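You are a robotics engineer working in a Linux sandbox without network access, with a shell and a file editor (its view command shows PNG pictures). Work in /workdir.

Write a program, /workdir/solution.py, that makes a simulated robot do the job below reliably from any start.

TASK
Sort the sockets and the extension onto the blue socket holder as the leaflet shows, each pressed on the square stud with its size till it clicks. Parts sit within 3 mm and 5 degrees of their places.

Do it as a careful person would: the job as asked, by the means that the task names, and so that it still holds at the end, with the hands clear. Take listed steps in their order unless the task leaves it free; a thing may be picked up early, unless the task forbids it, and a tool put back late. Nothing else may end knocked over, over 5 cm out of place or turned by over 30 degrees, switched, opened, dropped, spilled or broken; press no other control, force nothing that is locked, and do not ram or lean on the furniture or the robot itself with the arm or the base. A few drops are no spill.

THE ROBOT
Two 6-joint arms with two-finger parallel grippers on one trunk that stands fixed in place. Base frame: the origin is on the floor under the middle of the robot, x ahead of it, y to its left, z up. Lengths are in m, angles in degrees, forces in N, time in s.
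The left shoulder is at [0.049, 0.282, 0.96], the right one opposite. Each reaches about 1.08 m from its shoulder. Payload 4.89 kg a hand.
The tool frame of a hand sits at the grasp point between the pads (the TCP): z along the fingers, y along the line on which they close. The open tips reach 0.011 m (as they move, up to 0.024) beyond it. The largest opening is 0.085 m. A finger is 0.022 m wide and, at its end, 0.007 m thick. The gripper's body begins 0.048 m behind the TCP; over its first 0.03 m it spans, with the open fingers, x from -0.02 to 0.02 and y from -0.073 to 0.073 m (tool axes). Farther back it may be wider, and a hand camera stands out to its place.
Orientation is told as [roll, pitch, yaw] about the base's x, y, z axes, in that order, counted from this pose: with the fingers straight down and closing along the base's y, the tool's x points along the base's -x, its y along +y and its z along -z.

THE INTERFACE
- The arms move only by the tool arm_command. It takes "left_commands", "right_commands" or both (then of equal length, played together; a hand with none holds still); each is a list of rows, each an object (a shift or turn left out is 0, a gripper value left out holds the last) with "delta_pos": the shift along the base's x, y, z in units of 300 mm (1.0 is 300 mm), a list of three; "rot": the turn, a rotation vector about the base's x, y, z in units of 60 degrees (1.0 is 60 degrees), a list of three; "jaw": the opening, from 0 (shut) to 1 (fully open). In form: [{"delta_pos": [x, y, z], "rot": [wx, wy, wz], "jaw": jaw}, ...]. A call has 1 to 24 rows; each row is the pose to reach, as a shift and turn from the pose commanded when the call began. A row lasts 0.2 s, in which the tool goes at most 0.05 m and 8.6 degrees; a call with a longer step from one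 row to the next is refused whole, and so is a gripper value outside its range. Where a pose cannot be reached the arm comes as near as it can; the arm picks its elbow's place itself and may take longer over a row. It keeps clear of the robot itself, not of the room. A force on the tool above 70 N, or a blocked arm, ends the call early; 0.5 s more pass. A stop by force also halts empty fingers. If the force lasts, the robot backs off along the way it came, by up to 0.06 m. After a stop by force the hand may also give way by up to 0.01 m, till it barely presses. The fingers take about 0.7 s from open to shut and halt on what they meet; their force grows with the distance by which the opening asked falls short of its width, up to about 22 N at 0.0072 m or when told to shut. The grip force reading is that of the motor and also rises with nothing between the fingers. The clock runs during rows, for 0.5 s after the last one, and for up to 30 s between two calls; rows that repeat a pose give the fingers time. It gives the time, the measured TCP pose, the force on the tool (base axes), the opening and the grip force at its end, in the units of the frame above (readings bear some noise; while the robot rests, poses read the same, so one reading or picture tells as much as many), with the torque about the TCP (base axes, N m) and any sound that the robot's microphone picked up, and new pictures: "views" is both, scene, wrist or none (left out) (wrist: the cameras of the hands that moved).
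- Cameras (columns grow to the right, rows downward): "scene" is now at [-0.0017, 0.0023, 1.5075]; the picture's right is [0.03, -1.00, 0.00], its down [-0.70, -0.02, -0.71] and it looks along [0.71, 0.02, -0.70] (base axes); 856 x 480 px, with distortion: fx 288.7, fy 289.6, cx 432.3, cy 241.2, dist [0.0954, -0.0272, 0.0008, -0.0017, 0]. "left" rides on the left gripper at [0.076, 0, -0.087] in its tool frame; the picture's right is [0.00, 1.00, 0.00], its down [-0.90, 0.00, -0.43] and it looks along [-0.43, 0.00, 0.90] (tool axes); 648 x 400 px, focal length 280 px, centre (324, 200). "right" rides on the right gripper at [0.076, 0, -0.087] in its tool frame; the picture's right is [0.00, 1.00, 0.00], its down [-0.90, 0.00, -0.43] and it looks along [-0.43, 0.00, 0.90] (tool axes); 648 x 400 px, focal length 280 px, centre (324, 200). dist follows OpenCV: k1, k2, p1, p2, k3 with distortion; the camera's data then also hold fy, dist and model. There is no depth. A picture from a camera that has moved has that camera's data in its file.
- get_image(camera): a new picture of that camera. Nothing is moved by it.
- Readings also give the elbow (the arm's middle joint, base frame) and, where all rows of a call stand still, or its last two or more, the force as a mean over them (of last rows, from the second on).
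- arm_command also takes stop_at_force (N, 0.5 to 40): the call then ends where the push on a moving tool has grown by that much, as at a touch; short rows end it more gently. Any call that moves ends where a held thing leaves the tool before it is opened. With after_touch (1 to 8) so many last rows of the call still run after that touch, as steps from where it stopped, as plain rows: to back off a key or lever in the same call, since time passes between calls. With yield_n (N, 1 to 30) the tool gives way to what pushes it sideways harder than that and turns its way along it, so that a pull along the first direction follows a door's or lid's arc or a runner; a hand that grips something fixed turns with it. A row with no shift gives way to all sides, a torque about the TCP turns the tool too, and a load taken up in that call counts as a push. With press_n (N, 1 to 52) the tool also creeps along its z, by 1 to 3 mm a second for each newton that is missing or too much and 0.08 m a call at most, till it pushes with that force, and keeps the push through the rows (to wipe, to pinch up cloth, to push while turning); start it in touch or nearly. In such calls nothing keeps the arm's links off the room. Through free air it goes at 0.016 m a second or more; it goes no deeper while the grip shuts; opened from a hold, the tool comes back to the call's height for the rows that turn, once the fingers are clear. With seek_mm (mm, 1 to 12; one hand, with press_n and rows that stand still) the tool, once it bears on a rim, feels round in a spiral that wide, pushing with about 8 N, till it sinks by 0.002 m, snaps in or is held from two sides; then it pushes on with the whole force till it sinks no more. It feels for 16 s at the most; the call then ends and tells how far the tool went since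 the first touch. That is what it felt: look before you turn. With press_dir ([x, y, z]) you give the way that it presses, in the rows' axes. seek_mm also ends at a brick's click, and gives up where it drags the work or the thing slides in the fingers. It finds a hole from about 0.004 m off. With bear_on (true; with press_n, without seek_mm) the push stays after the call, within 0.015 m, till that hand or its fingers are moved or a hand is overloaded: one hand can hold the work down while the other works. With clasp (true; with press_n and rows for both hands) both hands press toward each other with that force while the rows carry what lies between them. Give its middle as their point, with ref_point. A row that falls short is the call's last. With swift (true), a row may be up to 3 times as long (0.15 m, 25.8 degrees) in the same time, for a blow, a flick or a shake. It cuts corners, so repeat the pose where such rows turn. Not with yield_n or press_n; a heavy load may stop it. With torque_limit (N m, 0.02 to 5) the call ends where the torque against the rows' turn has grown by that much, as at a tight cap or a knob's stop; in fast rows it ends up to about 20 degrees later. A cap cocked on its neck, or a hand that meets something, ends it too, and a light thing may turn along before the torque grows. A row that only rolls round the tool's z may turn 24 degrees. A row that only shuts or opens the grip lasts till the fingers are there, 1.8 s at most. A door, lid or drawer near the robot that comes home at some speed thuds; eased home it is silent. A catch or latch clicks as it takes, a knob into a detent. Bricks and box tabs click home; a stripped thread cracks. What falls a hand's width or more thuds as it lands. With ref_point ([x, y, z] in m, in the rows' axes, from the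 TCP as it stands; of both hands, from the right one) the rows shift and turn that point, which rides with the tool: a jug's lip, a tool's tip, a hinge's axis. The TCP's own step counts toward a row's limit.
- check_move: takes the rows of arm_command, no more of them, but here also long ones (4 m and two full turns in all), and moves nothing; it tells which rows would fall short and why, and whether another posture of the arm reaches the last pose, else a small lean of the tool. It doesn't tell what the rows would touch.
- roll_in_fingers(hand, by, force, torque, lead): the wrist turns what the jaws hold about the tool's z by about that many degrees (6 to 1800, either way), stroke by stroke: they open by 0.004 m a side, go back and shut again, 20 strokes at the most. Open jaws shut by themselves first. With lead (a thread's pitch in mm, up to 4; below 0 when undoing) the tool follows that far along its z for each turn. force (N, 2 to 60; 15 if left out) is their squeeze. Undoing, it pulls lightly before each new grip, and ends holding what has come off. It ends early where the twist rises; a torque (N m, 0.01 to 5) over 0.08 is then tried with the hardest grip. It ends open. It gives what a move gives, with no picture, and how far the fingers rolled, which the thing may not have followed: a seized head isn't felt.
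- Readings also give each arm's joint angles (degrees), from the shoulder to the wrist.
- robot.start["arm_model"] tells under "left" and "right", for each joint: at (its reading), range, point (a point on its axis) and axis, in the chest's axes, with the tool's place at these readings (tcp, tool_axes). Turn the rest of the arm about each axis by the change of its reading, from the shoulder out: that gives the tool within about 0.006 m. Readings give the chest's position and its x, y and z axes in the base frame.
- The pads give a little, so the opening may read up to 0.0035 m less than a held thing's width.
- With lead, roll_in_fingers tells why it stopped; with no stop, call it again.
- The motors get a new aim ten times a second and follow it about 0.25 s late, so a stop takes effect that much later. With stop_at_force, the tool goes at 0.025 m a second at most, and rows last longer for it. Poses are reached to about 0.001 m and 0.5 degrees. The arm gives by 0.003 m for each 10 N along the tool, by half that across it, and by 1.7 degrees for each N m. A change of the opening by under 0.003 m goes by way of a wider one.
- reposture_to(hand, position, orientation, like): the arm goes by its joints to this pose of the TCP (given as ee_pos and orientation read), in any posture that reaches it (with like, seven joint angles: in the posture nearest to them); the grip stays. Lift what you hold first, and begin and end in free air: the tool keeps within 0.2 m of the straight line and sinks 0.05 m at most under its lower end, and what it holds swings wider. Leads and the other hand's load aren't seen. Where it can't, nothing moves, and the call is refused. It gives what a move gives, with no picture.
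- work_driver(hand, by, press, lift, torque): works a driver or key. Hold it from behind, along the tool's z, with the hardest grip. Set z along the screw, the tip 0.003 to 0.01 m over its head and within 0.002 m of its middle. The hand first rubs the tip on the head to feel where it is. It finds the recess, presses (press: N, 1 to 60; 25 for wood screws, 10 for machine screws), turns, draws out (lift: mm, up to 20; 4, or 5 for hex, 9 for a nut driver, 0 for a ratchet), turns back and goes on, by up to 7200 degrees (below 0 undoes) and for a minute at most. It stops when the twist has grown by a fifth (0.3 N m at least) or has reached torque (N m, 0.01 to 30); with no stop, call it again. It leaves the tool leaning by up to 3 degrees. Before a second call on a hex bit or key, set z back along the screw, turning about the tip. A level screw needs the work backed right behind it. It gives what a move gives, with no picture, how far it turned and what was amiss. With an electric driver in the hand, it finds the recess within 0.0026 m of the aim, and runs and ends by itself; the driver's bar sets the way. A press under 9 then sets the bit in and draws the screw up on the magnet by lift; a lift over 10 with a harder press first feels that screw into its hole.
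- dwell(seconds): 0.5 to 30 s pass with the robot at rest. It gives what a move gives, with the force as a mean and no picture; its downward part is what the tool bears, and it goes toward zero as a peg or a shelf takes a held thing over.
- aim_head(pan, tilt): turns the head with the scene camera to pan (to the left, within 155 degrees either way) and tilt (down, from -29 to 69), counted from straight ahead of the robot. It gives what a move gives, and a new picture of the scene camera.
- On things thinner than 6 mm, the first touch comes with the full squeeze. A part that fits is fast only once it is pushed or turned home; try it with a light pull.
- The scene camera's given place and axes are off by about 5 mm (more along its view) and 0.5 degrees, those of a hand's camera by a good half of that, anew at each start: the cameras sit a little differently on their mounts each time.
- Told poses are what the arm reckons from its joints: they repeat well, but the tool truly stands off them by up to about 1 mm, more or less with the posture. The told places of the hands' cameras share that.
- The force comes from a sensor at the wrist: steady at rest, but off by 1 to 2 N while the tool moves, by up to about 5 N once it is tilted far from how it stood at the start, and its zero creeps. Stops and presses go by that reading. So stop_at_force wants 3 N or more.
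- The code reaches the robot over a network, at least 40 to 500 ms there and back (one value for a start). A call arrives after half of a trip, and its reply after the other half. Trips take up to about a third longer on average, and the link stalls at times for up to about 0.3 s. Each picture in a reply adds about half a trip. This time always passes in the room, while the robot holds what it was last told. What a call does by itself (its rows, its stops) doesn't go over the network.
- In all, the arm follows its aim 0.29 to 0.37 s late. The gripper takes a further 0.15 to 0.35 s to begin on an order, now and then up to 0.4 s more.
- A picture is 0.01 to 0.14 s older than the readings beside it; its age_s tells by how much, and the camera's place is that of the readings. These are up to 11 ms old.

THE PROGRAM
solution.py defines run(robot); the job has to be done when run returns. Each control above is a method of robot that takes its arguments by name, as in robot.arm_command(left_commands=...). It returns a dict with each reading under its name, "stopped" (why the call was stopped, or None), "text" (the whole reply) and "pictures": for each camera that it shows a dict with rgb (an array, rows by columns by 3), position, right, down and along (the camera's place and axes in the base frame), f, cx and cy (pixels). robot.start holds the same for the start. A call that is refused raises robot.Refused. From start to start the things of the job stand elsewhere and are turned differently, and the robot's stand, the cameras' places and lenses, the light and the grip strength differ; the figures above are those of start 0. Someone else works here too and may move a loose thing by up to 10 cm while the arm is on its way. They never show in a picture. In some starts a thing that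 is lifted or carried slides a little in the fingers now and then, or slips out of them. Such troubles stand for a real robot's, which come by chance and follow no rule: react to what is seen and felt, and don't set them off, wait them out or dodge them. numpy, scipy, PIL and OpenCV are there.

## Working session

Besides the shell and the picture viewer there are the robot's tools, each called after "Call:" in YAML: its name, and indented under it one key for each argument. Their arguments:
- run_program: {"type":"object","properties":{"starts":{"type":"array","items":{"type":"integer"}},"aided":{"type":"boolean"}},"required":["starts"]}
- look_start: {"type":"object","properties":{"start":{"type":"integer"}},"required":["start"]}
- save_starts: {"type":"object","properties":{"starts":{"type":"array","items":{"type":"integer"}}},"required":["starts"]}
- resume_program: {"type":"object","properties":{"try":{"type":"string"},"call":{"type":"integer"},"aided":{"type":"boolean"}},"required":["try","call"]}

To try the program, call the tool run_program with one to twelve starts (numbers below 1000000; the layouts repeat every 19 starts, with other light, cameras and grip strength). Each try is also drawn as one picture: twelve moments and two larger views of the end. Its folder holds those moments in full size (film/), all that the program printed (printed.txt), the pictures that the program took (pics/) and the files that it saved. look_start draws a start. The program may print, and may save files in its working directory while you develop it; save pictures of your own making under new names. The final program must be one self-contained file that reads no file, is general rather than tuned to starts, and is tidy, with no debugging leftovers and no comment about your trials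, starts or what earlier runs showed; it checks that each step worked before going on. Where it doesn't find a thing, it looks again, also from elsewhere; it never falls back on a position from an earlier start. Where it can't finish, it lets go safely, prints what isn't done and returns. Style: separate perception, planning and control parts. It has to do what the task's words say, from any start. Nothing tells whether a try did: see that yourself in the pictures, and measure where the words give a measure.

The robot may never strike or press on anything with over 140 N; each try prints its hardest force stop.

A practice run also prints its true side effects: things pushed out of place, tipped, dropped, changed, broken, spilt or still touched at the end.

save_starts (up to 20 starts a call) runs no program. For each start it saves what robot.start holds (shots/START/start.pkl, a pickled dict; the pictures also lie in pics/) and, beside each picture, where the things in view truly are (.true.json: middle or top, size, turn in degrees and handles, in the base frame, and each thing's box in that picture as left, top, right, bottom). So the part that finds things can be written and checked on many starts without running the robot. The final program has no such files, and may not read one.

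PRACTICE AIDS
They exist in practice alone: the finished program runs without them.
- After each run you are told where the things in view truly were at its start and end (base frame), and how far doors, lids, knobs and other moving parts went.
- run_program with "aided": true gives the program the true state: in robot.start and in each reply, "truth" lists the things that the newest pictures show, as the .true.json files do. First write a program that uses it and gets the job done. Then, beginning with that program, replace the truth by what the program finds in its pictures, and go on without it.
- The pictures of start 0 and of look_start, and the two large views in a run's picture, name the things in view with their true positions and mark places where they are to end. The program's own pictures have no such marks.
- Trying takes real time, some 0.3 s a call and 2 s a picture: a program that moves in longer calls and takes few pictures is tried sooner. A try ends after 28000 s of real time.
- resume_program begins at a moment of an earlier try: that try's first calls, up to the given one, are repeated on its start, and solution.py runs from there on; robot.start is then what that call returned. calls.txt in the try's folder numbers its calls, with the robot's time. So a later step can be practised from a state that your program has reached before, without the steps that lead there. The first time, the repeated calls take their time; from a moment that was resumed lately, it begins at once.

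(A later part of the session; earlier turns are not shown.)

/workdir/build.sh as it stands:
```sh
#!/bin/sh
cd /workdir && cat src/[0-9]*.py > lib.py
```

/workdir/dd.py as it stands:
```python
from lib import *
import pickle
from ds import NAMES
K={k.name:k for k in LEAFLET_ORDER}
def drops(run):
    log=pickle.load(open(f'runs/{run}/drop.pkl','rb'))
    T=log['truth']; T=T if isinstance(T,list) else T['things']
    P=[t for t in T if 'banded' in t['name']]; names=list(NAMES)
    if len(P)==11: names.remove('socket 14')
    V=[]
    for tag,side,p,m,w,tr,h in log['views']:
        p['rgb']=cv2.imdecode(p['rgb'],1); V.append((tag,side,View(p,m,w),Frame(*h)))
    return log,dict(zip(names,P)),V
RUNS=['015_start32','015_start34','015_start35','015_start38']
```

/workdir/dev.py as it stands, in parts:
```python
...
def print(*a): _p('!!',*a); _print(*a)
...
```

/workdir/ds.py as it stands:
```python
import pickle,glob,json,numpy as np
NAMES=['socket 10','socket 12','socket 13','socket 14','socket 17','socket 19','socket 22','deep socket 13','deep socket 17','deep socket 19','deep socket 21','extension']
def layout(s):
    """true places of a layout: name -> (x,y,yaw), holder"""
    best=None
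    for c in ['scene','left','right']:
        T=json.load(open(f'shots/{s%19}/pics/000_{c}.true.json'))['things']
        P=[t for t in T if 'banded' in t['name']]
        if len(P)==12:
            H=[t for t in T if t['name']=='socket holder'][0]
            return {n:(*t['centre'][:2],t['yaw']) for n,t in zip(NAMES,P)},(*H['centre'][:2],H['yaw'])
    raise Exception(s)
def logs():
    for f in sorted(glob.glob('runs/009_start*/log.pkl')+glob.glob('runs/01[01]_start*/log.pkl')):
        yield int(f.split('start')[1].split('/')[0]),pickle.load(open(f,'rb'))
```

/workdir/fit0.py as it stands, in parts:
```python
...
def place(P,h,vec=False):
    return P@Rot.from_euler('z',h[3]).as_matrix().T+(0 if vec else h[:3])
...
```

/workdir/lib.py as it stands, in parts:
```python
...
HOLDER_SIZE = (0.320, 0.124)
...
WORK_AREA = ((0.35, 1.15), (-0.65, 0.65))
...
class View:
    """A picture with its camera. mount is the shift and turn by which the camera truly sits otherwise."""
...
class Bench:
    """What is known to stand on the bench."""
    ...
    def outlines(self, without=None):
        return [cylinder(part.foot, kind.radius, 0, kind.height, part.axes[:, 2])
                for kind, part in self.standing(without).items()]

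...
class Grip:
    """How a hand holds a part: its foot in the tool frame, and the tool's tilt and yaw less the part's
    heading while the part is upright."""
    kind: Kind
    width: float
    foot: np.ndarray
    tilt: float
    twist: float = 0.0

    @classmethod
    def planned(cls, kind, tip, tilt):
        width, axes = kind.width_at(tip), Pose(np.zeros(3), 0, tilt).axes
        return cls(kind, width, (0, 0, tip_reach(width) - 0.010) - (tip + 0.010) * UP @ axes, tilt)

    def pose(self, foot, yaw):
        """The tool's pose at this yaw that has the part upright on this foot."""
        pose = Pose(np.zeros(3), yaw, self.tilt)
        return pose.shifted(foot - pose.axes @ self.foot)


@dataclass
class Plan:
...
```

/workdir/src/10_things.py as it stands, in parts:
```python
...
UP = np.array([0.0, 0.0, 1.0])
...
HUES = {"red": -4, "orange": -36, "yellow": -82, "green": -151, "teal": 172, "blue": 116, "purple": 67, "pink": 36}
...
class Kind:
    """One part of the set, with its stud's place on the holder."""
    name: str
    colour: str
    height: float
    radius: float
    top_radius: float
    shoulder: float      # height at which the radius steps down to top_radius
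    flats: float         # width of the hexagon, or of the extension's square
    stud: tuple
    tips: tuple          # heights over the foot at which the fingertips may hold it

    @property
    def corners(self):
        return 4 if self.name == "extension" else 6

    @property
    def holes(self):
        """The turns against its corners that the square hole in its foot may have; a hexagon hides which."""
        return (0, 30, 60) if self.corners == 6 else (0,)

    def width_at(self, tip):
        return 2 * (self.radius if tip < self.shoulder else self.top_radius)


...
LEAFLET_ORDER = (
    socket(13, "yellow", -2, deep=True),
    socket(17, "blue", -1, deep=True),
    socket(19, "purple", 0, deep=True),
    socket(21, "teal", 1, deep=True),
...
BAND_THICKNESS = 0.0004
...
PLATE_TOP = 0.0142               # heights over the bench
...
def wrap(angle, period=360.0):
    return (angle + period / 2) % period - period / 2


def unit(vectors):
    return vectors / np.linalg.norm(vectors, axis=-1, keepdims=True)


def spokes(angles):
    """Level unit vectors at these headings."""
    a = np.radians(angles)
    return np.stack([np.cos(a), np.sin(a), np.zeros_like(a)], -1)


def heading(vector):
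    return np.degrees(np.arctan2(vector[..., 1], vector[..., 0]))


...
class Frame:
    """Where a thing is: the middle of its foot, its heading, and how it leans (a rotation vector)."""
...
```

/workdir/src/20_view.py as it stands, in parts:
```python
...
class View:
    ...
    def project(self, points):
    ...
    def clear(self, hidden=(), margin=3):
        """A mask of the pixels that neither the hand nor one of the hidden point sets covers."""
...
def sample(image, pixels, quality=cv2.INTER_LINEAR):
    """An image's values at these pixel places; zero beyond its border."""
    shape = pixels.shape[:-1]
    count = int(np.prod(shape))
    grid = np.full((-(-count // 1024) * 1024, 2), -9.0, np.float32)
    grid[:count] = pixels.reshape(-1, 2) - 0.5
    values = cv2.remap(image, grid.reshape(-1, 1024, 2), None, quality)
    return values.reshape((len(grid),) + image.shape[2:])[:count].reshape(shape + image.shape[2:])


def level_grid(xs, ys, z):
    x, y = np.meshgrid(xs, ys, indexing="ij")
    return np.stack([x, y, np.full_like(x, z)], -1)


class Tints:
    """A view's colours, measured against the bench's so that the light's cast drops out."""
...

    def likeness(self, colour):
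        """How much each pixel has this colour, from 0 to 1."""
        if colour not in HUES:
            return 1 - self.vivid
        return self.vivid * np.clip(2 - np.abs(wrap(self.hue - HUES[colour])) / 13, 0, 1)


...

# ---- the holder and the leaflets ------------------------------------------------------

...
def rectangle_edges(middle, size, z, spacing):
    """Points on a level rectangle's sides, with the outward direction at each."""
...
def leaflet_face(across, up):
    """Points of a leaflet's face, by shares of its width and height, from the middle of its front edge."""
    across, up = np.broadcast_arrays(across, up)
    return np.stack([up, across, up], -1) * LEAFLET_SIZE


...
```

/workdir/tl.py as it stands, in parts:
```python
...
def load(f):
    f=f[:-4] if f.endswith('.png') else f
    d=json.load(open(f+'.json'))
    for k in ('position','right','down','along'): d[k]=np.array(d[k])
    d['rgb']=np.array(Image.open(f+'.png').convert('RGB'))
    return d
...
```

View /workdir/pics/a.png

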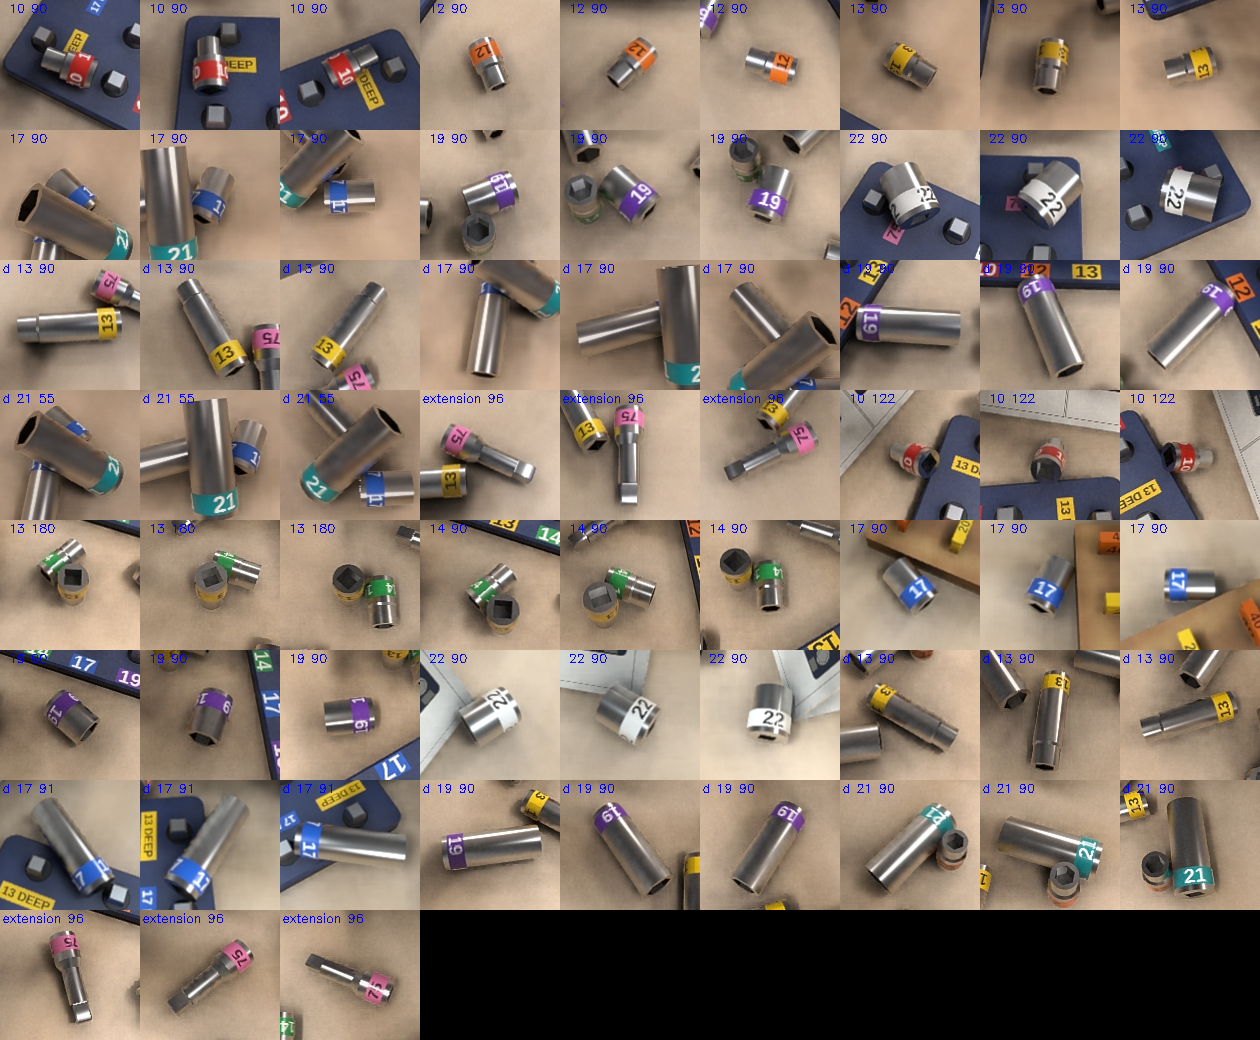

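```bash
cd /workdir && cat > src/35_fallen.py <<'E'


# ---- a part that may have fallen any way ----------------------------------------------

BAND_MIDDLE = np.mean(BAND)


class Evidence:
    """What one view tells of a part of this kind, the things on the map being known already."""

    def __init__(self, view, bench, kind):
        self.view, self.kind = view, kind
        tints = Tints(view, bench.height)
        self.clear = view.clear(bench.outlines(kind))
        self.shade = np.log(cv2.GaussianBlur(view.rgb, (0, 0), 0.8) + 20)
        self.colour = tints.likeness(kind.colour) if kind.colour in HUES else tints.whiteness
        printed = [bench.holder.points(rectangle_edges(middle, np.add(size, 0.004), PLATE_TOP, 0.002)[0])
                   for middle, size in (label_of(other) for other in LEAFLET_ORDER if other.colour == kind.colour)]
        printed += [leaflet.points(leaflet_face([-0.5, 0.5], [[0], [1]])).reshape(-1, 3) for leaflet in bench.leaflets]
        self.patches = cv2.blur(self.colour * view.clear(printed, margin=1), (7, 7))

    def weight(self, middles):
        nearness = np.clip((0.50 - np.linalg.norm(middles - self.view.position, axis=-1)) / 0.3, 0, 1)
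        return nearness * sample(self.clear, self.view.project(middles))

    def scores(self, middles, axes):
        """How well the part matches with its band's middle at these places and its top these ways."""
        view, kind = self.view, self.kind
        toward = view.position - middles
        near = unit(toward - (toward * axes).sum(1, keepdims=True) * axes + 1e-9)
        frames = np.stack([near, np.cross(axes, near), axes], 1)

        def pixels(local):
            return view.project(middles[:, None] + (local - BAND_MIDDLE * UP) @ frames)

        def mean(values, at, weights=1.0):
            weights = weights * sample(self.clear, at)
            return (values * weights).sum(1) / (weights.sum(1) + 1)

        points, along, ends = round_edges(kind)
        at = pixels(points)
        normals = 1.3 * unit(pixels(points + 1e-4 * along) - at + 1e-12)[..., ::-1] * (1, -1)
        steps = np.linalg.norm(sample(self.shade, at + normals) - sample(self.shade, at - normals), axis=2)
        rise = (toward * axes).sum(1, keepdims=True) + BAND_MIDDLE - points[:, 2]
        shown = (ends == 0) | (ends * rise > 0.15 * np.linalg.norm(toward, axis=1, keepdims=True))
        outline = mean(np.tanh(steps / 0.4), at, shown)
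        inside = pixels(ring(kind.radius, (0.0045, 0.010, 0.015), np.linspace(-60, 60, 5)))
        outside = pixels(ring(kind.radius, (-0.001, 0.020), np.linspace(-50, 50, 5)))
        band = mean(sample(self.colour, inside), inside) - 0.7 * mean(sample(self.colour, outside), outside)
        return outline * (0.25 + 0.75 * np.clip(band / 0.65, 0, 1))


def ring(radius, heights, angles):
    return np.concatenate([radius * spokes(angles) + z * UP for z in heights])


@lru_cache(maxsize=None)
def round_edges(kind):
    """The edges that a part shows to a camera on its x side, however it is turned about its own axis.

    Gives points, the direction along the edge at each, and which end has to face the camera (0: neither).
    """
    front, back = np.linspace(-72, 72, 5), np.linspace(108, 252, 5)
    top = kind.top_radius if kind.corners == 6 else 0.006
    arcs = [(z, kind.radius + BAND_THICKNESS, 0.75 * front, 0) for z in BAND]
    arcs += [(0.0, kind.radius - 0.0005, front, 0), (0.0, kind.radius - 0.0005, back, -1),
             (kind.height, top, front, 0), (kind.height, top, back, 1), (0.0, 0.007, np.arange(0, 360, 60), -1)]
    if kind.corners == 6:
        arcs.append((kind.height, 0.53 * kind.flats, np.arange(0, 360, 60), 1))
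    rows = [(radius * spokes(angle) + z * UP, spokes(angle + 90), end) for z, radius, angles, end in arcs for angle in angles]
    rows += [((0.0, sign * kind.width_at(z) / 2, z), UP, 0)
             for z in np.linspace(0.005, min(kind.height - 0.003, 0.072 if kind.corners == 6 else 0.058), 7) for sign in (1, -1)]
    return [np.array(column) for column in zip(*rows)]


def joint_scores(looks, middles, axes):
    weights = [look.weight(middles) for look in looks]
    return sum(weight * look.scores(middles, axes) for weight, look in zip(weights, looks)) / (sum(weights) + 0.2)


def band_places(looks, area, bench):
    """The few places in this area at which the views agree on a patch of the band's colour."""
    xs, ys = (np.arange(low, high, 0.004) for low, high in area)
    heights = (0.012, 0.021, 0.030, 0.039, 0.050, 0.066)
    grid = np.array([level_grid(xs, ys, bench.height + z) for z in heights]).reshape(-1, 3)
    total, weight = np.zeros(len(grid)), np.zeros(len(grid))
    for look in looks:
        seen = look.weight(grid)
        total += seen * np.minimum(sample(look.patches, look.view.project(grid)), 0.6)
        weight += seen
    scores, places = total / (weight + 0.6), []
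    while len(places) < 5 and scores.max() > 0.1:
        places.append(grid[scores.argmax()])
        scores[np.linalg.norm((grid - places[-1]) * (1, 1, 0.4), axis=1) < 0.02] = 0
    return places


def match_attitude(looks, place, floor):
    """The score, band's middle and axis of the part that best matches these views near this place."""
    random, count = np.random.default_rng(0), 2400
    looks = sorted(looks, key=lambda look: -look.weight(place[None])[0])[:4]
    middles = place + random.normal(0, (0.004, 0.004, 0.005), (count, 3))
    axes = unit(random.normal(0, 1, (count, 3)) * np.repeat([(1, 1, 0.03), (1, 1, 1), (1, 1, 1), (1, 1, 40)], count // 4, 0))
    for spread in np.geomspace(0.003, 0.0004, 9):
        scores = joint_scores(looks, middles, axes)
        kind = looks[0].kind
        lowest = np.minimum(-BAND_MIDDLE * axes[:, 2] - kind.radius * np.hypot(*axes[:, :2].T),
                            (kind.height - BAND_MIDDLE) * axes[:, 2] - kind.top_radius * np.hypot(*axes[:, :2].T))
        scores -= 20 * np.maximum(floor - 0.003 - middles[:, 2] - lowest, 0)
        best = np.argsort(-scores)[:max(6, int(10000 * spread))]
        result = scores[best[0]], middles[best[0]], axes[best[0]]
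        parents = random.choice(best, 360)
        flipped = np.where(random.random((360, 1)) < 40 * spread, -1, 1)
        middles = np.r_[middles[best], middles[parents] + random.normal(0, 0.6 * spread, (360, 3))]
        axes = np.r_[axes[best], flipped * unit(axes[parents] + random.normal(0, 40 * spread, (360, 3)))]
    return result


def find_anyhow(views, bench, kind, area):
    """The places and attitudes that a part may have in this area: (score, frame), the best first."""
    looks = [Evidence(view, bench, kind) for view in views]
    matches = [match_attitude(looks, place, bench.height) for place in band_places(looks, area, bench)]
    return [(score, Frame.along(middle - BAND_MIDDLE * axis, axis))
            for score, middle, axis in sorted(matches, key=lambda match: -match[0])]
E
python3 - <<'E'
def sub(f,a,b):
    s=open(f).read(); assert s.count(a)==1,(f,a,s.count(a)); open(f,'w').write(s.replace(a,b))
sub('src/10_things.py','''    @property
    def axes(self):
        return Rotation.from_rotvec(self.lean''','''    @classmethod
    def along(cls, foot, axis):
        return cls(foot, 0.0, np.degrees(np.arccos(np.clip(axis[2], -1, 1))) * spokes(heading(axis) + 90))

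    @property
    def tipped(self):
        """By how much the thing's own axis is off the vertical."""
        return np.linalg.norm(self.lean)

    @property
    def axes(self):
        return Rotation.from_rotvec(self.lean''')
sub('src/20_view.py','''    def likeness(self, colour):''','''    @property
    def whiteness(self):
        """How much each pixel looks like white paper, from 0 to 1."""
        cool = np.clip(np.minimum(self.coolness - 0.04, 0.6 - self.coolness) / 0.1, 0, 1)
        return cool * np.clip((self.brightness - 0.6) / 0.4, 0, 1)

    def likeness(self, colour):''')
E
./build.sh; cat > t15.py <<'E'
from dd import *
import time,sys
np.set_printoptions(precision=1,suppress=True,linewidth=200)
for run in RUNS:
    log,P,V=drops(run)
    for n,t in P.items():
        vs=[(v,h) for tag,s,v,h in V if tag==tuple(t['centre'])]
        if not vs: continue
        k=K[n]; b=Bench(vs[0][1],[Frame(*l) for l in log['leaflets']]); c=np.array(t['centre']); t0=time.time()
        R=find_anyhow([v for v,h in vs],b,k,[(x-.06,x+.06) for x in c[:2]])
        if not R: print(run[-2:],n,'NONE'); continue
        sc,f=R[0]; m=f.points(k.height/2*UP); d=f.axes[:,2]
        print(run[-2:],n.replace('socket ','').ljust(9),'%.2f'%sc,(m-c)*1e3,'tilt %3d/%3.0f'%(t.get('tilt',0),f.tipped),'hd %4.0f'%wrap(heading(d)-t['yaw']),np.round([100*r[0] for r in R[1:]]),'%.1fs'%(time.time()-t0))
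E
python3 t15.py
```

```text
32 10        0.74 [0.9 1.1 0.2] tilt  90/ 90 hd   91 [74. 42. 27. 23.] 1.6s
32 12        0.66 [ 0.9  0.  -0.5] tilt  90/ 92 hd   90 [42. 33. 21. 16.] 1.3s
32 13        0.65 [-0.2  0.1 -2.1] tilt  90/ 96 hd   90 [65. 53. 24. 23.] 1.2s
32 17        0.49 [-0.4 -0.4 -0.5] tilt  90/ 90 hd   93 [49. 20. 16. 15.] 1.2s
32 19        0.59 [ 0.8  0.  -0.3] tilt  90/ 92 hd   91 [57. 23. 19. 18.] 1.3s
32 22        0.71 [ 1.2  0.8 -0.8] tilt  90/ 91 hd   90 [71. 36. 30. 26.] 1.3s
32 deep 13   0.62 [ 0.6  0.4 -0.2] tilt  90/ 90 hd  -89 [56. 24. 22. 20.] 1.3s
32 deep 17   0.27 [ 27.9 -63.6   0.2] tilt  90/ 92 hd  -26 [19. 15. 14. 14.] 1.3s
32 deep 19   0.64 [ 1.2 -0.  -0.8] tilt  90/ 92 hd  -89 [61. 48. 24. 19.] 1.3s
32 deep 21   0.66 [-0.1  0.  -1.2] tilt  55/ 54 hd   76 [66. 52. 17. 15.] 1.4s
32 extension 0.60 [ 0.4  1.  -0.1] tilt  96/ 93 hd   89 [60. 47. 25. 24.] 1.6s
34 10        0.64 [-1.5  1.3 -1.7] tilt 122/124 hd  -85 [60. 51. 22. 18.] 1.7s
34 13        0.57 [-1.6 -0.5 -2.9] tilt 180/180 hd  -88 [28. 28. 21.] 1.4s
34 14        0.58 [-1.1  0.3 -1.9] tilt  90/ 93 hd  -90 [58. 24. 22. 21.] 1.7s
34 17        0.65 [0.1 0.4 0.5] tilt  90/ 91 hd  -89 [60. 23. 22. 18.] 1.7s
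34 19        0.65 [-1.1  0.3 -2.2] tilt  90/ 92 hd   90 [64. 63. 41. 24.] 1.7s
34 22        0.59 [1.2 0.8 0.4] tilt  90/ 91 hd   91 [43. 25. 25. 19.] 1.7s
34 deep 13   0.67 [-1.3 -0.4 -3.2] tilt  90/ 93 hd  -90 [67. 57. 38. 24.] 1.7s
34 deep 17   0.63 [0.  0.4 0.8] tilt  91/ 93 hd   92 [37. 34. 33. 24.] 1.8s
34 deep 19   0.61 [-1.3 -0.5 -1. ] tilt  90/ 90 hd   90 [60. 24. 21. 20.] 1.7s
34 deep 21   0.59 [-0.9  0.2 -1.5] tilt  90/ 90 hd  -90 [43. 22. 19. 16.] 1.8s
34 extension 0.59 [-2.   0.6 -1.8] tilt  96/ 96 hd  176 [59. 49. 22. 21.] 1.6s
35 10        0.65 [-1.2  0.3 -0.5] tilt  90/ 91 hd  -89 [29. 26. 21.] 1.4s
35 12        0.66 [-1.4  0.1 -0.3] tilt  90/ 92 hd   90 [66. 23. 19. 17.] 1.2s
35 13        0.63 [-1.   0.3 -1.1] tilt  90/ 93 hd  -90 [28. 26. 19.] 1.1s
35 14        0.58 [ 0.3 -1.9 -1.2] tilt  90/ 96 hd   91 [23. 18. 18.] 1.1s
35 19        0.61 [-0.9 -0.4 -0.3] tilt  90/ 93 hd  -89 [41. 17. 16. 13.] 1.6s
35 22        0.71 [ 0.1 -1.  -0.5] tilt  39/ 40 hd   -1 [64. 35. 33. 25.] 1.7s
35 deep 13   0.62 [ 0.9 -1.8 -3.2] tilt  90/ 92 hd  -90 [62. 49. 39. 20.] 1.8s
35 deep 17   0.40 [-27.9 -43.   -0.4] tilt  90/ 91 hd  163 [35. 30. 30. 28.] 1.8s
35 deep 19   0.50 [ 0.2 -1.1 -2.2] tilt  90/ 90 hd   91 [48. 15. 14. 14.] 1.7s
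35 deep 21   0.62 [-0.9 -0.4 -0.2] tilt  90/ 89 hd   89 [62. 34. 23. 19.] 1.7sTraceback (most recent call last):
  File "/workdir/t15.py", line 10, in <module>
    R=find_anyhow([v for v,h in vs],b,k,[(x-.06,x+.06) for x in c[:2]])
  File "/workdir/lib.py", line 827, in find_anyhow
    looks = [Evidence(view, bench, kind) for view in views]
             ~~~~~~~~^^^^^^^^^^^^^^^^^^^
  File "/workdir/lib.py", line 719, in __init__
    tints = Tints(view, bench.height)
  File "/workdir/lib.py", line 287, in __init__
    colours = sample(view.rgb, pixels[sample(self.clear, pixels) > 0.99])
  File "/workdir/lib.py", line 270, in sample
    values = cv2.remap(image, grid.reshape(-1, 1024, 2), None, quality)
cv2.error: OpenCV(4.12.0) /io/opencv/modules/imgproc/src/imgwarp.cpp:1703: error: (-215:Assertion failed) !_map1.empty() in function 'remap'
```

```bash
cd /workdir && sed -i 's/grid = np.full((-(-count \/\/ 1024) \* 1024, 2)/grid = np.full(((count \/\/ 1024 + 1) * 1024, 2)/' src/20_view.py && ./build.sh && python3 - <<'E'
from dd import *
ims=[]
for run,n in (('015_start35','deep socket 17'),('015_start34','deep socket 17'),('015_start35','deep socket 19')):
    log,P,V=drops(run); t=P[n]; row=[]
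    for v in [v for tag,s,v,h in V if tag==tuple(t['centre'])][:2]:
        T=Tints(v,.74); c=v.project(np.array(t['centre']))
        for im in (v.rgb,np.dstack([T.likeness(K[n].colour)*255]*3),np.dstack([T.brightness*150]*3)):
            row.append(cv2.getRectSubPix(im.astype(np.float32),(210,170),tuple(c.astype(float)))[::-1,::-1].clip(0,255).astype(np.uint8))
    ims.append(np.hstack(row))
cv2.imwrite('pics/a.png',np.vstack(ims)[...,::-1])
E
```

```text
(no output)
```

View /workdir/pics/a.png

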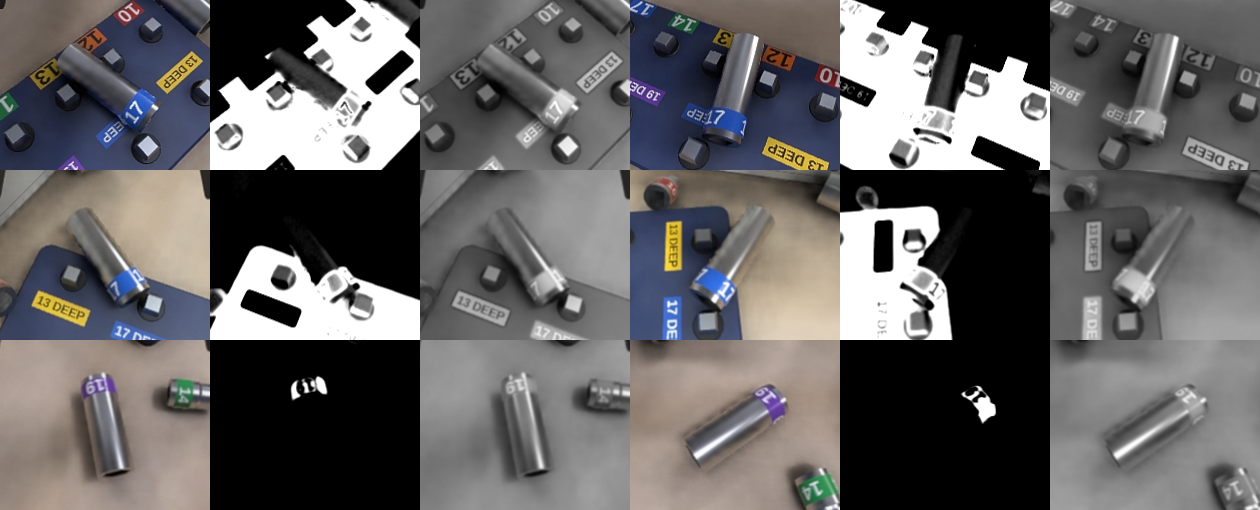

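```bash
cd /workdir && python3 - <<'E'
from dd import *
from ds import *
np.set_printoptions(precision=2,suppress=True,linewidth=200)
CAL=pickle.load(open('cal.pkl','rb'))
for s,log in logs():
    P,H=layout(s); pl=[];bd=[]
    for tag,side,ok,r in log['views']:
        if tag not in('hover','calib','survey'): continue
        v=View(r['pictures'][side],CAL[s,side][1],.085); T=Tints(v,.74); h=Frame(*CAL[s,side][0])
        def get(pts):
            px=v.project(pts); ok=(sample(T.clear,px)>.99)&(sample(T.likeness('blue'),px)>.8)
            return np.c_[sample(T.coolness,px),sample(T.brightness,px)][ok]
        pl.append(get(h.points([[u,w,PLATE_TOP] for u in np.linspace(-.14,.14,15) for w in (-.004,.056)])))
        for n in ('socket 17','deep socket 17'):
            f=np.array([*P[n][:2],h.foot[2]])
            if np.linalg.norm(v.position-f)<.32: bd.append(get(f+ring(.0127,(.006,.01,.014),heading(v.position-f)+np.linspace(-60,60,9))))
    pl=np.concatenate(pl);bd=np.concatenate(bd)
    print(s,'plate',np.percentile(pl,[50,97],axis=0).T.ravel(),'band',np.percentile(bd,[25,50,75],axis=0).T.ravel())
E
```

```text
19 plate [0.65 0.79 0.63 0.89] band [0.46 0.59 0.77 0.43 0.55 0.64]
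20 plate [0.65 0.81 0.62 0.83] band [0.45 0.51 0.66 0.56 0.67 0.73]
21 plate [0.66 0.84 0.66 0.85] band [0.41 0.54 0.73 0.47 0.62 0.69]
22 plate [0.65 0.81 0.64 0.82] band [0.46 0.51 0.83 0.47 0.5  0.76]
23 plate [0.68 0.8  0.66 0.82] band [0.49 0.59 0.7  0.46 0.52 0.59]
24 plate [0.63 0.79 0.62 0.78] band [0.45 0.55 0.72 0.6  0.69 0.73]
25 plate [0.64 0.85 0.62 0.82] band [0.48 0.56 0.7  0.42 0.51 0.63]
26 plate [0.66 0.82 0.6  0.82] band [0.47 0.61 0.73 0.46 0.61 0.71]
27 plate [0.66 0.83 0.64 0.83] band [0.5  0.67 0.83 0.48 0.54 0.65]
28 plate [0.65 0.85 0.64 0.82] band [0.42 0.55 0.67 0.54 0.61 0.74]
29 plate [0.63 0.83 0.66 0.84] band [0.45 0.54 0.64 0.43 0.51 0.65]
30 plate [0.71 0.87 0.61 0.84] band [0.47 0.58 0.76 0.41 0.51 0.6 ]
31 plate [0.67 0.83 0.68 0.82] band [0.41 0.52 0.61 0.29 0.33 0.64]
```

```bash
cd /workdir && python3 - <<'E'
def sub(f,a,b):
    s=open(f).read(); assert s.count(a)==1,(f,a,s.count(a)); open(f,'w').write(s.replace(a,b))
sub('src/35_fallen.py','''        printed = [bench.holder''','''        if kind.colour == "blue":
            plate = bench.holder.points(rectangle_edges((0, 0), np.add(HOLDER_SIZE, 0.01), PLATE_TOP, 0.002)[0])
            self.colour *= np.clip((tints.coolness - 0.8) / 0.3, 0.1 + 0.9 * view.clear([plate], margin=1), 1)
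        printed = [bench.holder''')
E
./build.sh; python3 t15.py | grep '17 \|^38\|35 ext'; cat > t16.py <<'E'
from dd import *
import time,sys
np.set_printoptions(precision=0,suppress=True,linewidth=200)
for run in RUNS:
    log,P,V=drops(run); out=[]
    for n,t in P.items():
        vs=[(v,h) for tag,s,v,h in V if tag=='survey']
        k=K[n]; b=Bench(vs[0][1],[Frame(*l) for l in log['leaflets']]); c=np.array(t['centre']); t0=time.time()
        if c[2]<.5: continue
        R=find_anyhow([v for v,h in vs],b,k,WORK_AREA)
        e=[np.linalg.norm(f.points(k.height/2*UP)-c) for s,f in R]
        out.append(n.replace('socket ','').replace('deep ','d')+'/%d:'%t.get('tilt',0)+','.join('%d%s'%(100*s,'*' if x<.005 else '') for (s,f),x in list(zip(R,e))[:3]))
    print(run[-2:],'  '.join(out),'%.1fs'%(time.time()-t0))
E
python3 t16.py
```

```text
32 17        0.49 [-0.4 -0.4 -0.5] tilt  90/ 90 hd   93 [49. 20. 16. 15.] 1.6s
32 deep 17   0.27 [ 27.9 -63.6   0.2] tilt  90/ 92 hd  -26 [19. 15. 14. 14.] 1.6s
34 17        0.65 [0.1 0.4 0.5] tilt  90/ 91 hd  -89 [60. 23. 22. 18.] 1.6s
34 deep 17   0.45 [-0.5 -0.9  0.3] tilt  91/ 93 hd   92 [40. 36. 15. 13.] 1.7s
35 deep 17   0.68 [-1.4 -0.7  0.4] tilt  90/ 93 hd  -90 [55. 46. 42. 13.] 1.6s
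35 extension 0.06 [-33.7 -45.2 774. ] tilt  96/  5 hd   56 [5.] 0.7s
38 12        0.66 [ 1.3 -0.   0. ] tilt  90/ 93 hd  -90 [23. 23. 21. 16.] 1.8s
38 13        0.68 [ 0.3 -0.3 -1.9] tilt  90/ 95 hd  -89 [68. 57. 37. 20.] 1.8s
38 22        0.71 [ 1.4 -0.6 -0. ] tilt  90/ 91 hd   89 [57. 47. 37. 24.] 1.8s
38 deep 13   0.65 [ 1.  -0.4  0.2] tilt  90/ 90 hd  -92 [58. 25. 22. 19.] 1.9s
38 deep 17   0.64 [ 0.1 -0.9 -2. ] tilt  90/ 89 hd   89 [64. 54. 22. 14.] 1.9s
38 deep 19   0.64 [1.7 0.1 0.1] tilt  90/ 92 hd  -91 [64. 40. 22. 15.] 1.9s
38 deep 21   0.59 [ 0.2 -1.1 -2.2] tilt  90/ 91 hd   89 [59. 57. 21. 20.] 1.9s
38 extension 0.61 [ 1.6 -0.1  0.2] tilt  96/ 95 hd   90 [61. 45. 44. 24.] 1.6s
32 10/90:75*,67*,37  12/90:63*,39,35  13/90:65*,64*,62  14/0:55*,41,39  17/90:39,39,39*  19/90:57,57,55*  22/90:69*,67*,39  d13/90:62*,51,41  d17/90:40,38,32  d19/90:67*,66*,51  d21/55:69*,54*,31  extension/96:55*,45,43 4.0s
34 10/122:45,41,36  12/0:75*,31,29  13/180:62*,58,53  14/90:49,45,44*  17/90:62*,62*,49  19/90:59*,53,32  22/90:37,35,28  d13/90:66*,60*,45  d17/91:54,54,47*  d19/90:59*,42,33  d21/90:48*,47*,29  extension/96:57*,56*,38 3.9s
35 10/90:55*,50,49  12/90:34,27,27  13/90:65*,65*,51  14/90:57*,48,46  17/0:53*,49,30  19/90:47*,40,36  22/39:38,38,29  d13/90:60*,47,47  d17/90:48*,38,35  d19/90:49*,48*,30  d21/90:64*,63*,21 0.0s
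38 10/0:66*,37,35  12/90:66*,36,29  13/90:62*,62,62  17/0:55*,54,45  19/0:54*,54,54  22/90:33,28,25  d13/90:65*,65*,45  d17/90:62*,46,37  d19/90:63*,63*,43  d21/90:57*,55*,26  extension/96:57*,57*,36 3.2s
```

```bash
cd /workdir && ls && wc -l src/*.py dev.py && cat mk.sh build.sh && cat src/00*.py src/10_things.py
```

```text
base.py
build.sh
cal.pkl
calL4.npy
cols.pkl
dd.py
dev.py
ds.py
fit0.py
hand.py
leaflets.pkl
lib.py
look4.py
mk.sh
mont.py
pics
prof.py
runs
shots
solution.py
src
start0
summ.py
t1.py
t10.py
t11.py
t12.py
t13.py
t14.py
t15.py
t16.py
t2.py
t3.py
t4.py
t5.py
t6.py
t7.py
t8.py
t9.py
t_mech.py
tl.py
x_drop.py
  204 src/10_things.py
  320 src/20_view.py
  182 src/30_parts.py
  127 src/35_fallen.py
  235 src/40_plan.py
  127 src/50_arm.py
  340 src/60_job.py
   46 dev.py
 1581 total
#!/bin/sh
cd /workdir && cat src/[0-9]*.py > lib.py && cat lib.py dev.py > solution.py && python -c "import solution"
#!/bin/sh
cd /workdir && cat src/[0-9]*.py > lib.py
"""Sort the sockets and the extension onto the blue socket holder, in the leaflet's order.

The file has five parts: what is known about the things, perception, planning, control
and the job itself. Lengths are in metres, angles in degrees, forces in newtons.
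"""
from dataclasses import dataclass, field, replace
from functools import lru_cache

import cv2
import numpy as np
from scipy.ndimage import gaussian_filter1d
from scipy.optimize import least_squares
from scipy.spatial import Delaunay
from scipy.spatial.transform import Rotation

UP = np.array([0.0, 0.0, 1.0])
SIDES = ("left", "right")


# ======================================================================================
# The things and the hand
# ======================================================================================

# Hues of the bands and labels, as angles round the bench's own colour; white has none.
HUES = {"red": -4, "orange": -36, "yellow": -82, "green": -151, "teal": 172, "blue": 116, "purple": 67, "pink": 36}


@dataclass(frozen=True)
class Kind:
    """One part of the set, with its stud's place on the holder."""
    name: str
    colour: str
    height: float
    radius: float
    top_radius: float
    shoulder: float      # height at which the radius steps down to top_radius
    flats: float         # width of the hexagon, or of the extension's square
    stud: tuple
    tips: tuple          # heights over the foot at which the fingertips may hold it

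    @property
    def corners(self):
        return 4 if self.name == "extension" else 6

    @property
    def holes(self):
        """The turns against its corners that the square hole in its foot may have; a hexagon hides which."""
        return (0, 30, 60) if self.corners == 6 else (0,)

    def width_at(self, tip):
        return 2 * (self.radius if tip < self.shoulder else self.top_radius)


def socket(size, colour, place, deep=False):
    top_radius = 0.0021 + 0.000625 * size
    radius, flats = max(0.0115, top_radius), size / 1000 + 0.00016
    if deep:
        return Kind(f"deep socket {size}", colour, 0.077, radius, top_radius, 0.061, flats,
                    (0.062 * place, 0.040), (0.034,))
    tips = (0.007, 0.013, 0.025) if top_radius < radius else (0.008, 0.015, 0.022)
    return Kind(f"socket {size}", colour, 0.038, radius, top_radius, 0.023, flats, (0.044 * place, -0.025), tips)


LEAFLET_ORDER = (
    socket(13, "yellow", -2, deep=True),
    socket(17, "blue", -1, deep=True),
    socket(19, "purple", 0, deep=True),
    socket(21, "teal", 1, deep=True),
    Kind("extension", "pink", 0.075, 0.0115, 0.0080, 0.030, 0.0109, (0.124, 0.040), (0.036,)),
    socket(10, "red", -3),
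    socket(12, "orange", -2),
    socket(13, "yellow", -1),
    socket(14, "green", 0),
    socket(17, "blue", 1),
    socket(19, "purple", 2),
    socket(22, "white", 3),
)
BAND = (0.0026, 0.0169)          # the colour band's lower and upper edge over a part's foot
BAND_THICKNESS = 0.0004
EXTENSION_STEPS = ((0.0601, 0.0080), (0.0310, 0.0080), (0.0242, 0.0115))     # height, radius

HOLDER_SIZE = (0.320, 0.124)
PLATE_TOP = 0.0142               # heights over the bench
SEAT = 0.0162
STUD_TOP = 0.0267
STUD_TIP = 0.010                 # width of a stud's tapered end

LEAFLET_SIZE = (0.185, 0.420, 0.265)     # depth, width and height of a leaning leaflet
BENCH_HEIGHTS = (0.68, 0.80)
WORK_AREA = ((0.35, 1.15), (-0.65, 0.65))

CAMERA_IN_TOOL = np.array([0.076, 0.0, -0.087])
CAMERA_AXES_IN_TOOL = np.array([[0.0, 1.0, 0.0], [-0.9026, 0.0, -0.4305], [-0.4305, 0.0, 0.9026]])
FULL_OPENING = 0.085
LEFT_SHOULDER = np.array([0.060, 0.420, 0.960])      # where the first two joints' axes meet
ARM_SPAN, WRIST_LINK, WRIST_OFFSET, HAND_LENGTH = 0.816, 0.100, 0.131, 0.242
FINGERS_DOWN = np.diag([-1.0, 1.0, -1.0])


def spin(angle):
    """The rotation about the vertical."""
    c, s = np.cos(np.radians(angle)), np.sin(np.radians(angle))
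    return np.array([[c, -s, 0.0], [s, c, 0.0], [0.0, 0.0, 1.0]])


def wrap(angle, period=360.0):
    return (angle + period / 2) % period - period / 2


def unit(vectors):
    return vectors / np.linalg.norm(vectors, axis=-1, keepdims=True)


def spokes(angles):
    """Level unit vectors at these headings."""
    a = np.radians(angles)
    return np.stack([np.cos(a), np.sin(a), np.zeros_like(a)], -1)


def heading(vector):
    return np.degrees(np.arctan2(vector[..., 1], vector[..., 0]))


@dataclass
class Frame:
    """Where a thing is: the middle of its foot, its heading, and how it leans (a rotation vector)."""
    foot: np.ndarray
    yaw: float = 0.0
    lean: np.ndarray = field(default_factory=lambda: np.zeros(3))

    @classmethod
    def along(cls, foot, axis):
        return cls(foot, 0.0, np.degrees(np.arccos(np.clip(axis[2], -1, 1))) * spokes(heading(axis) + 90))

    @property
    def tipped(self):
        """By how much the thing's own axis is off the vertical."""
        return np.linalg.norm(self.lean)

    @property
    def axes(self):
        return Rotation.from_rotvec(self.lean, degrees=True).as_matrix() @ spin(self.yaw)

    def points(self, local):
        return self.foot + np.asarray(local) @ self.axes.T

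    def local(self, points):
        return (np.asarray(points) - self.foot) @ self.axes


@dataclass
class Pose:
    """A pose of the tool: it leans forward by tilt, about the line on which it closes."""
    at: np.ndarray
    yaw: float = 0.0
    tilt: float = 0.0

    @property
    def axes(self):
        c, s = np.cos(np.radians(self.tilt)), np.sin(np.radians(self.tilt))
        return spin(self.yaw) @ np.array([[c, 0.0, -s], [0.0, 1.0, 0.0], [s, 0.0, c]]) @ FINGERS_DOWN

    def shifted(self, shift):
        return replace(self, at=self.at + shift)

    def at_height(self, z):
        return self.shifted((z - self.at[2]) * UP)

    def toward(self, other, share):
        return Pose(self.at + share * (other.at - self.at), self.yaw + share * (other.yaw - self.yaw),
                    self.tilt + share * (other.tilt - self.tilt))


def tip_reach(opening):
    """How far the fingertips reach beyond the TCP."""
    return np.sqrt(0.057 ** 2 - (opening / 2 - 0.0055) ** 2) - 0.0324


def hand_blocks(opening):
    """The hand as blocks in the tool frame, each an array of 2 x 2 x 2 corners."""
    def block(half_x, near, far, x=0.0):
        return np.array([[[(x + sx * half_x, y, end[2]) for y in end[:2]] for end in (near, far)]
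                         for sx in (-1, 1)])

    s, tip = opening / 2, tip_reach(opening)
    elbow, elbow_z = 0.066 + 0.1 * opening, -0.062 - 0.28 * opening
    finger = [
        block(0.011, (s, s + 0.0075, tip), (s, s + 0.0075, tip - 0.038)),
        block(0.009, (s + 0.007, s + 0.013, tip - 0.006), (s + 0.007, s + 0.014, tip - 0.042)),
        block(0.014, (s + 0.002, s + 0.031, tip - 0.041), (s + 0.002, s + 0.036, tip - 0.054)),
        block(0.014, (s + 0.018, s + 0.033, tip - 0.046), (elbow - 0.016, elbow, elbow_z)),
        block(0.020, (s + 0.001, s + 0.015, tip - 0.040), (0.006, 0.020, -0.078)),
        block(0.011, (0.030, elbow, elbow_z + 0.008), (0.030, elbow, elbow_z - 0.010)),
    ]
    body = [
        block(0.016, (-0.024, 0.024, -0.047), (-0.042, 0.042, -0.075)),
        block(0.020, (-0.042, 0.042, -0.075), (-0.040, 0.040, -0.100)),
        block(0.039, (-0.039, 0.039, -0.100), (-0.039, 0.039, -0.200)),
        block(0.012, (-0.021, 0.021, -0.081), (-0.021, 0.021, -0.117), x=-0.043),
        block(0.017, (-0.022, 0.022, -0.080), (-0.022, 0.022, -0.114), x=0.083),
    ]
    return finger + [b * (1, -1, 1) for b in finger] + body

cat: 'src/00*.py': No such file or directory
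```

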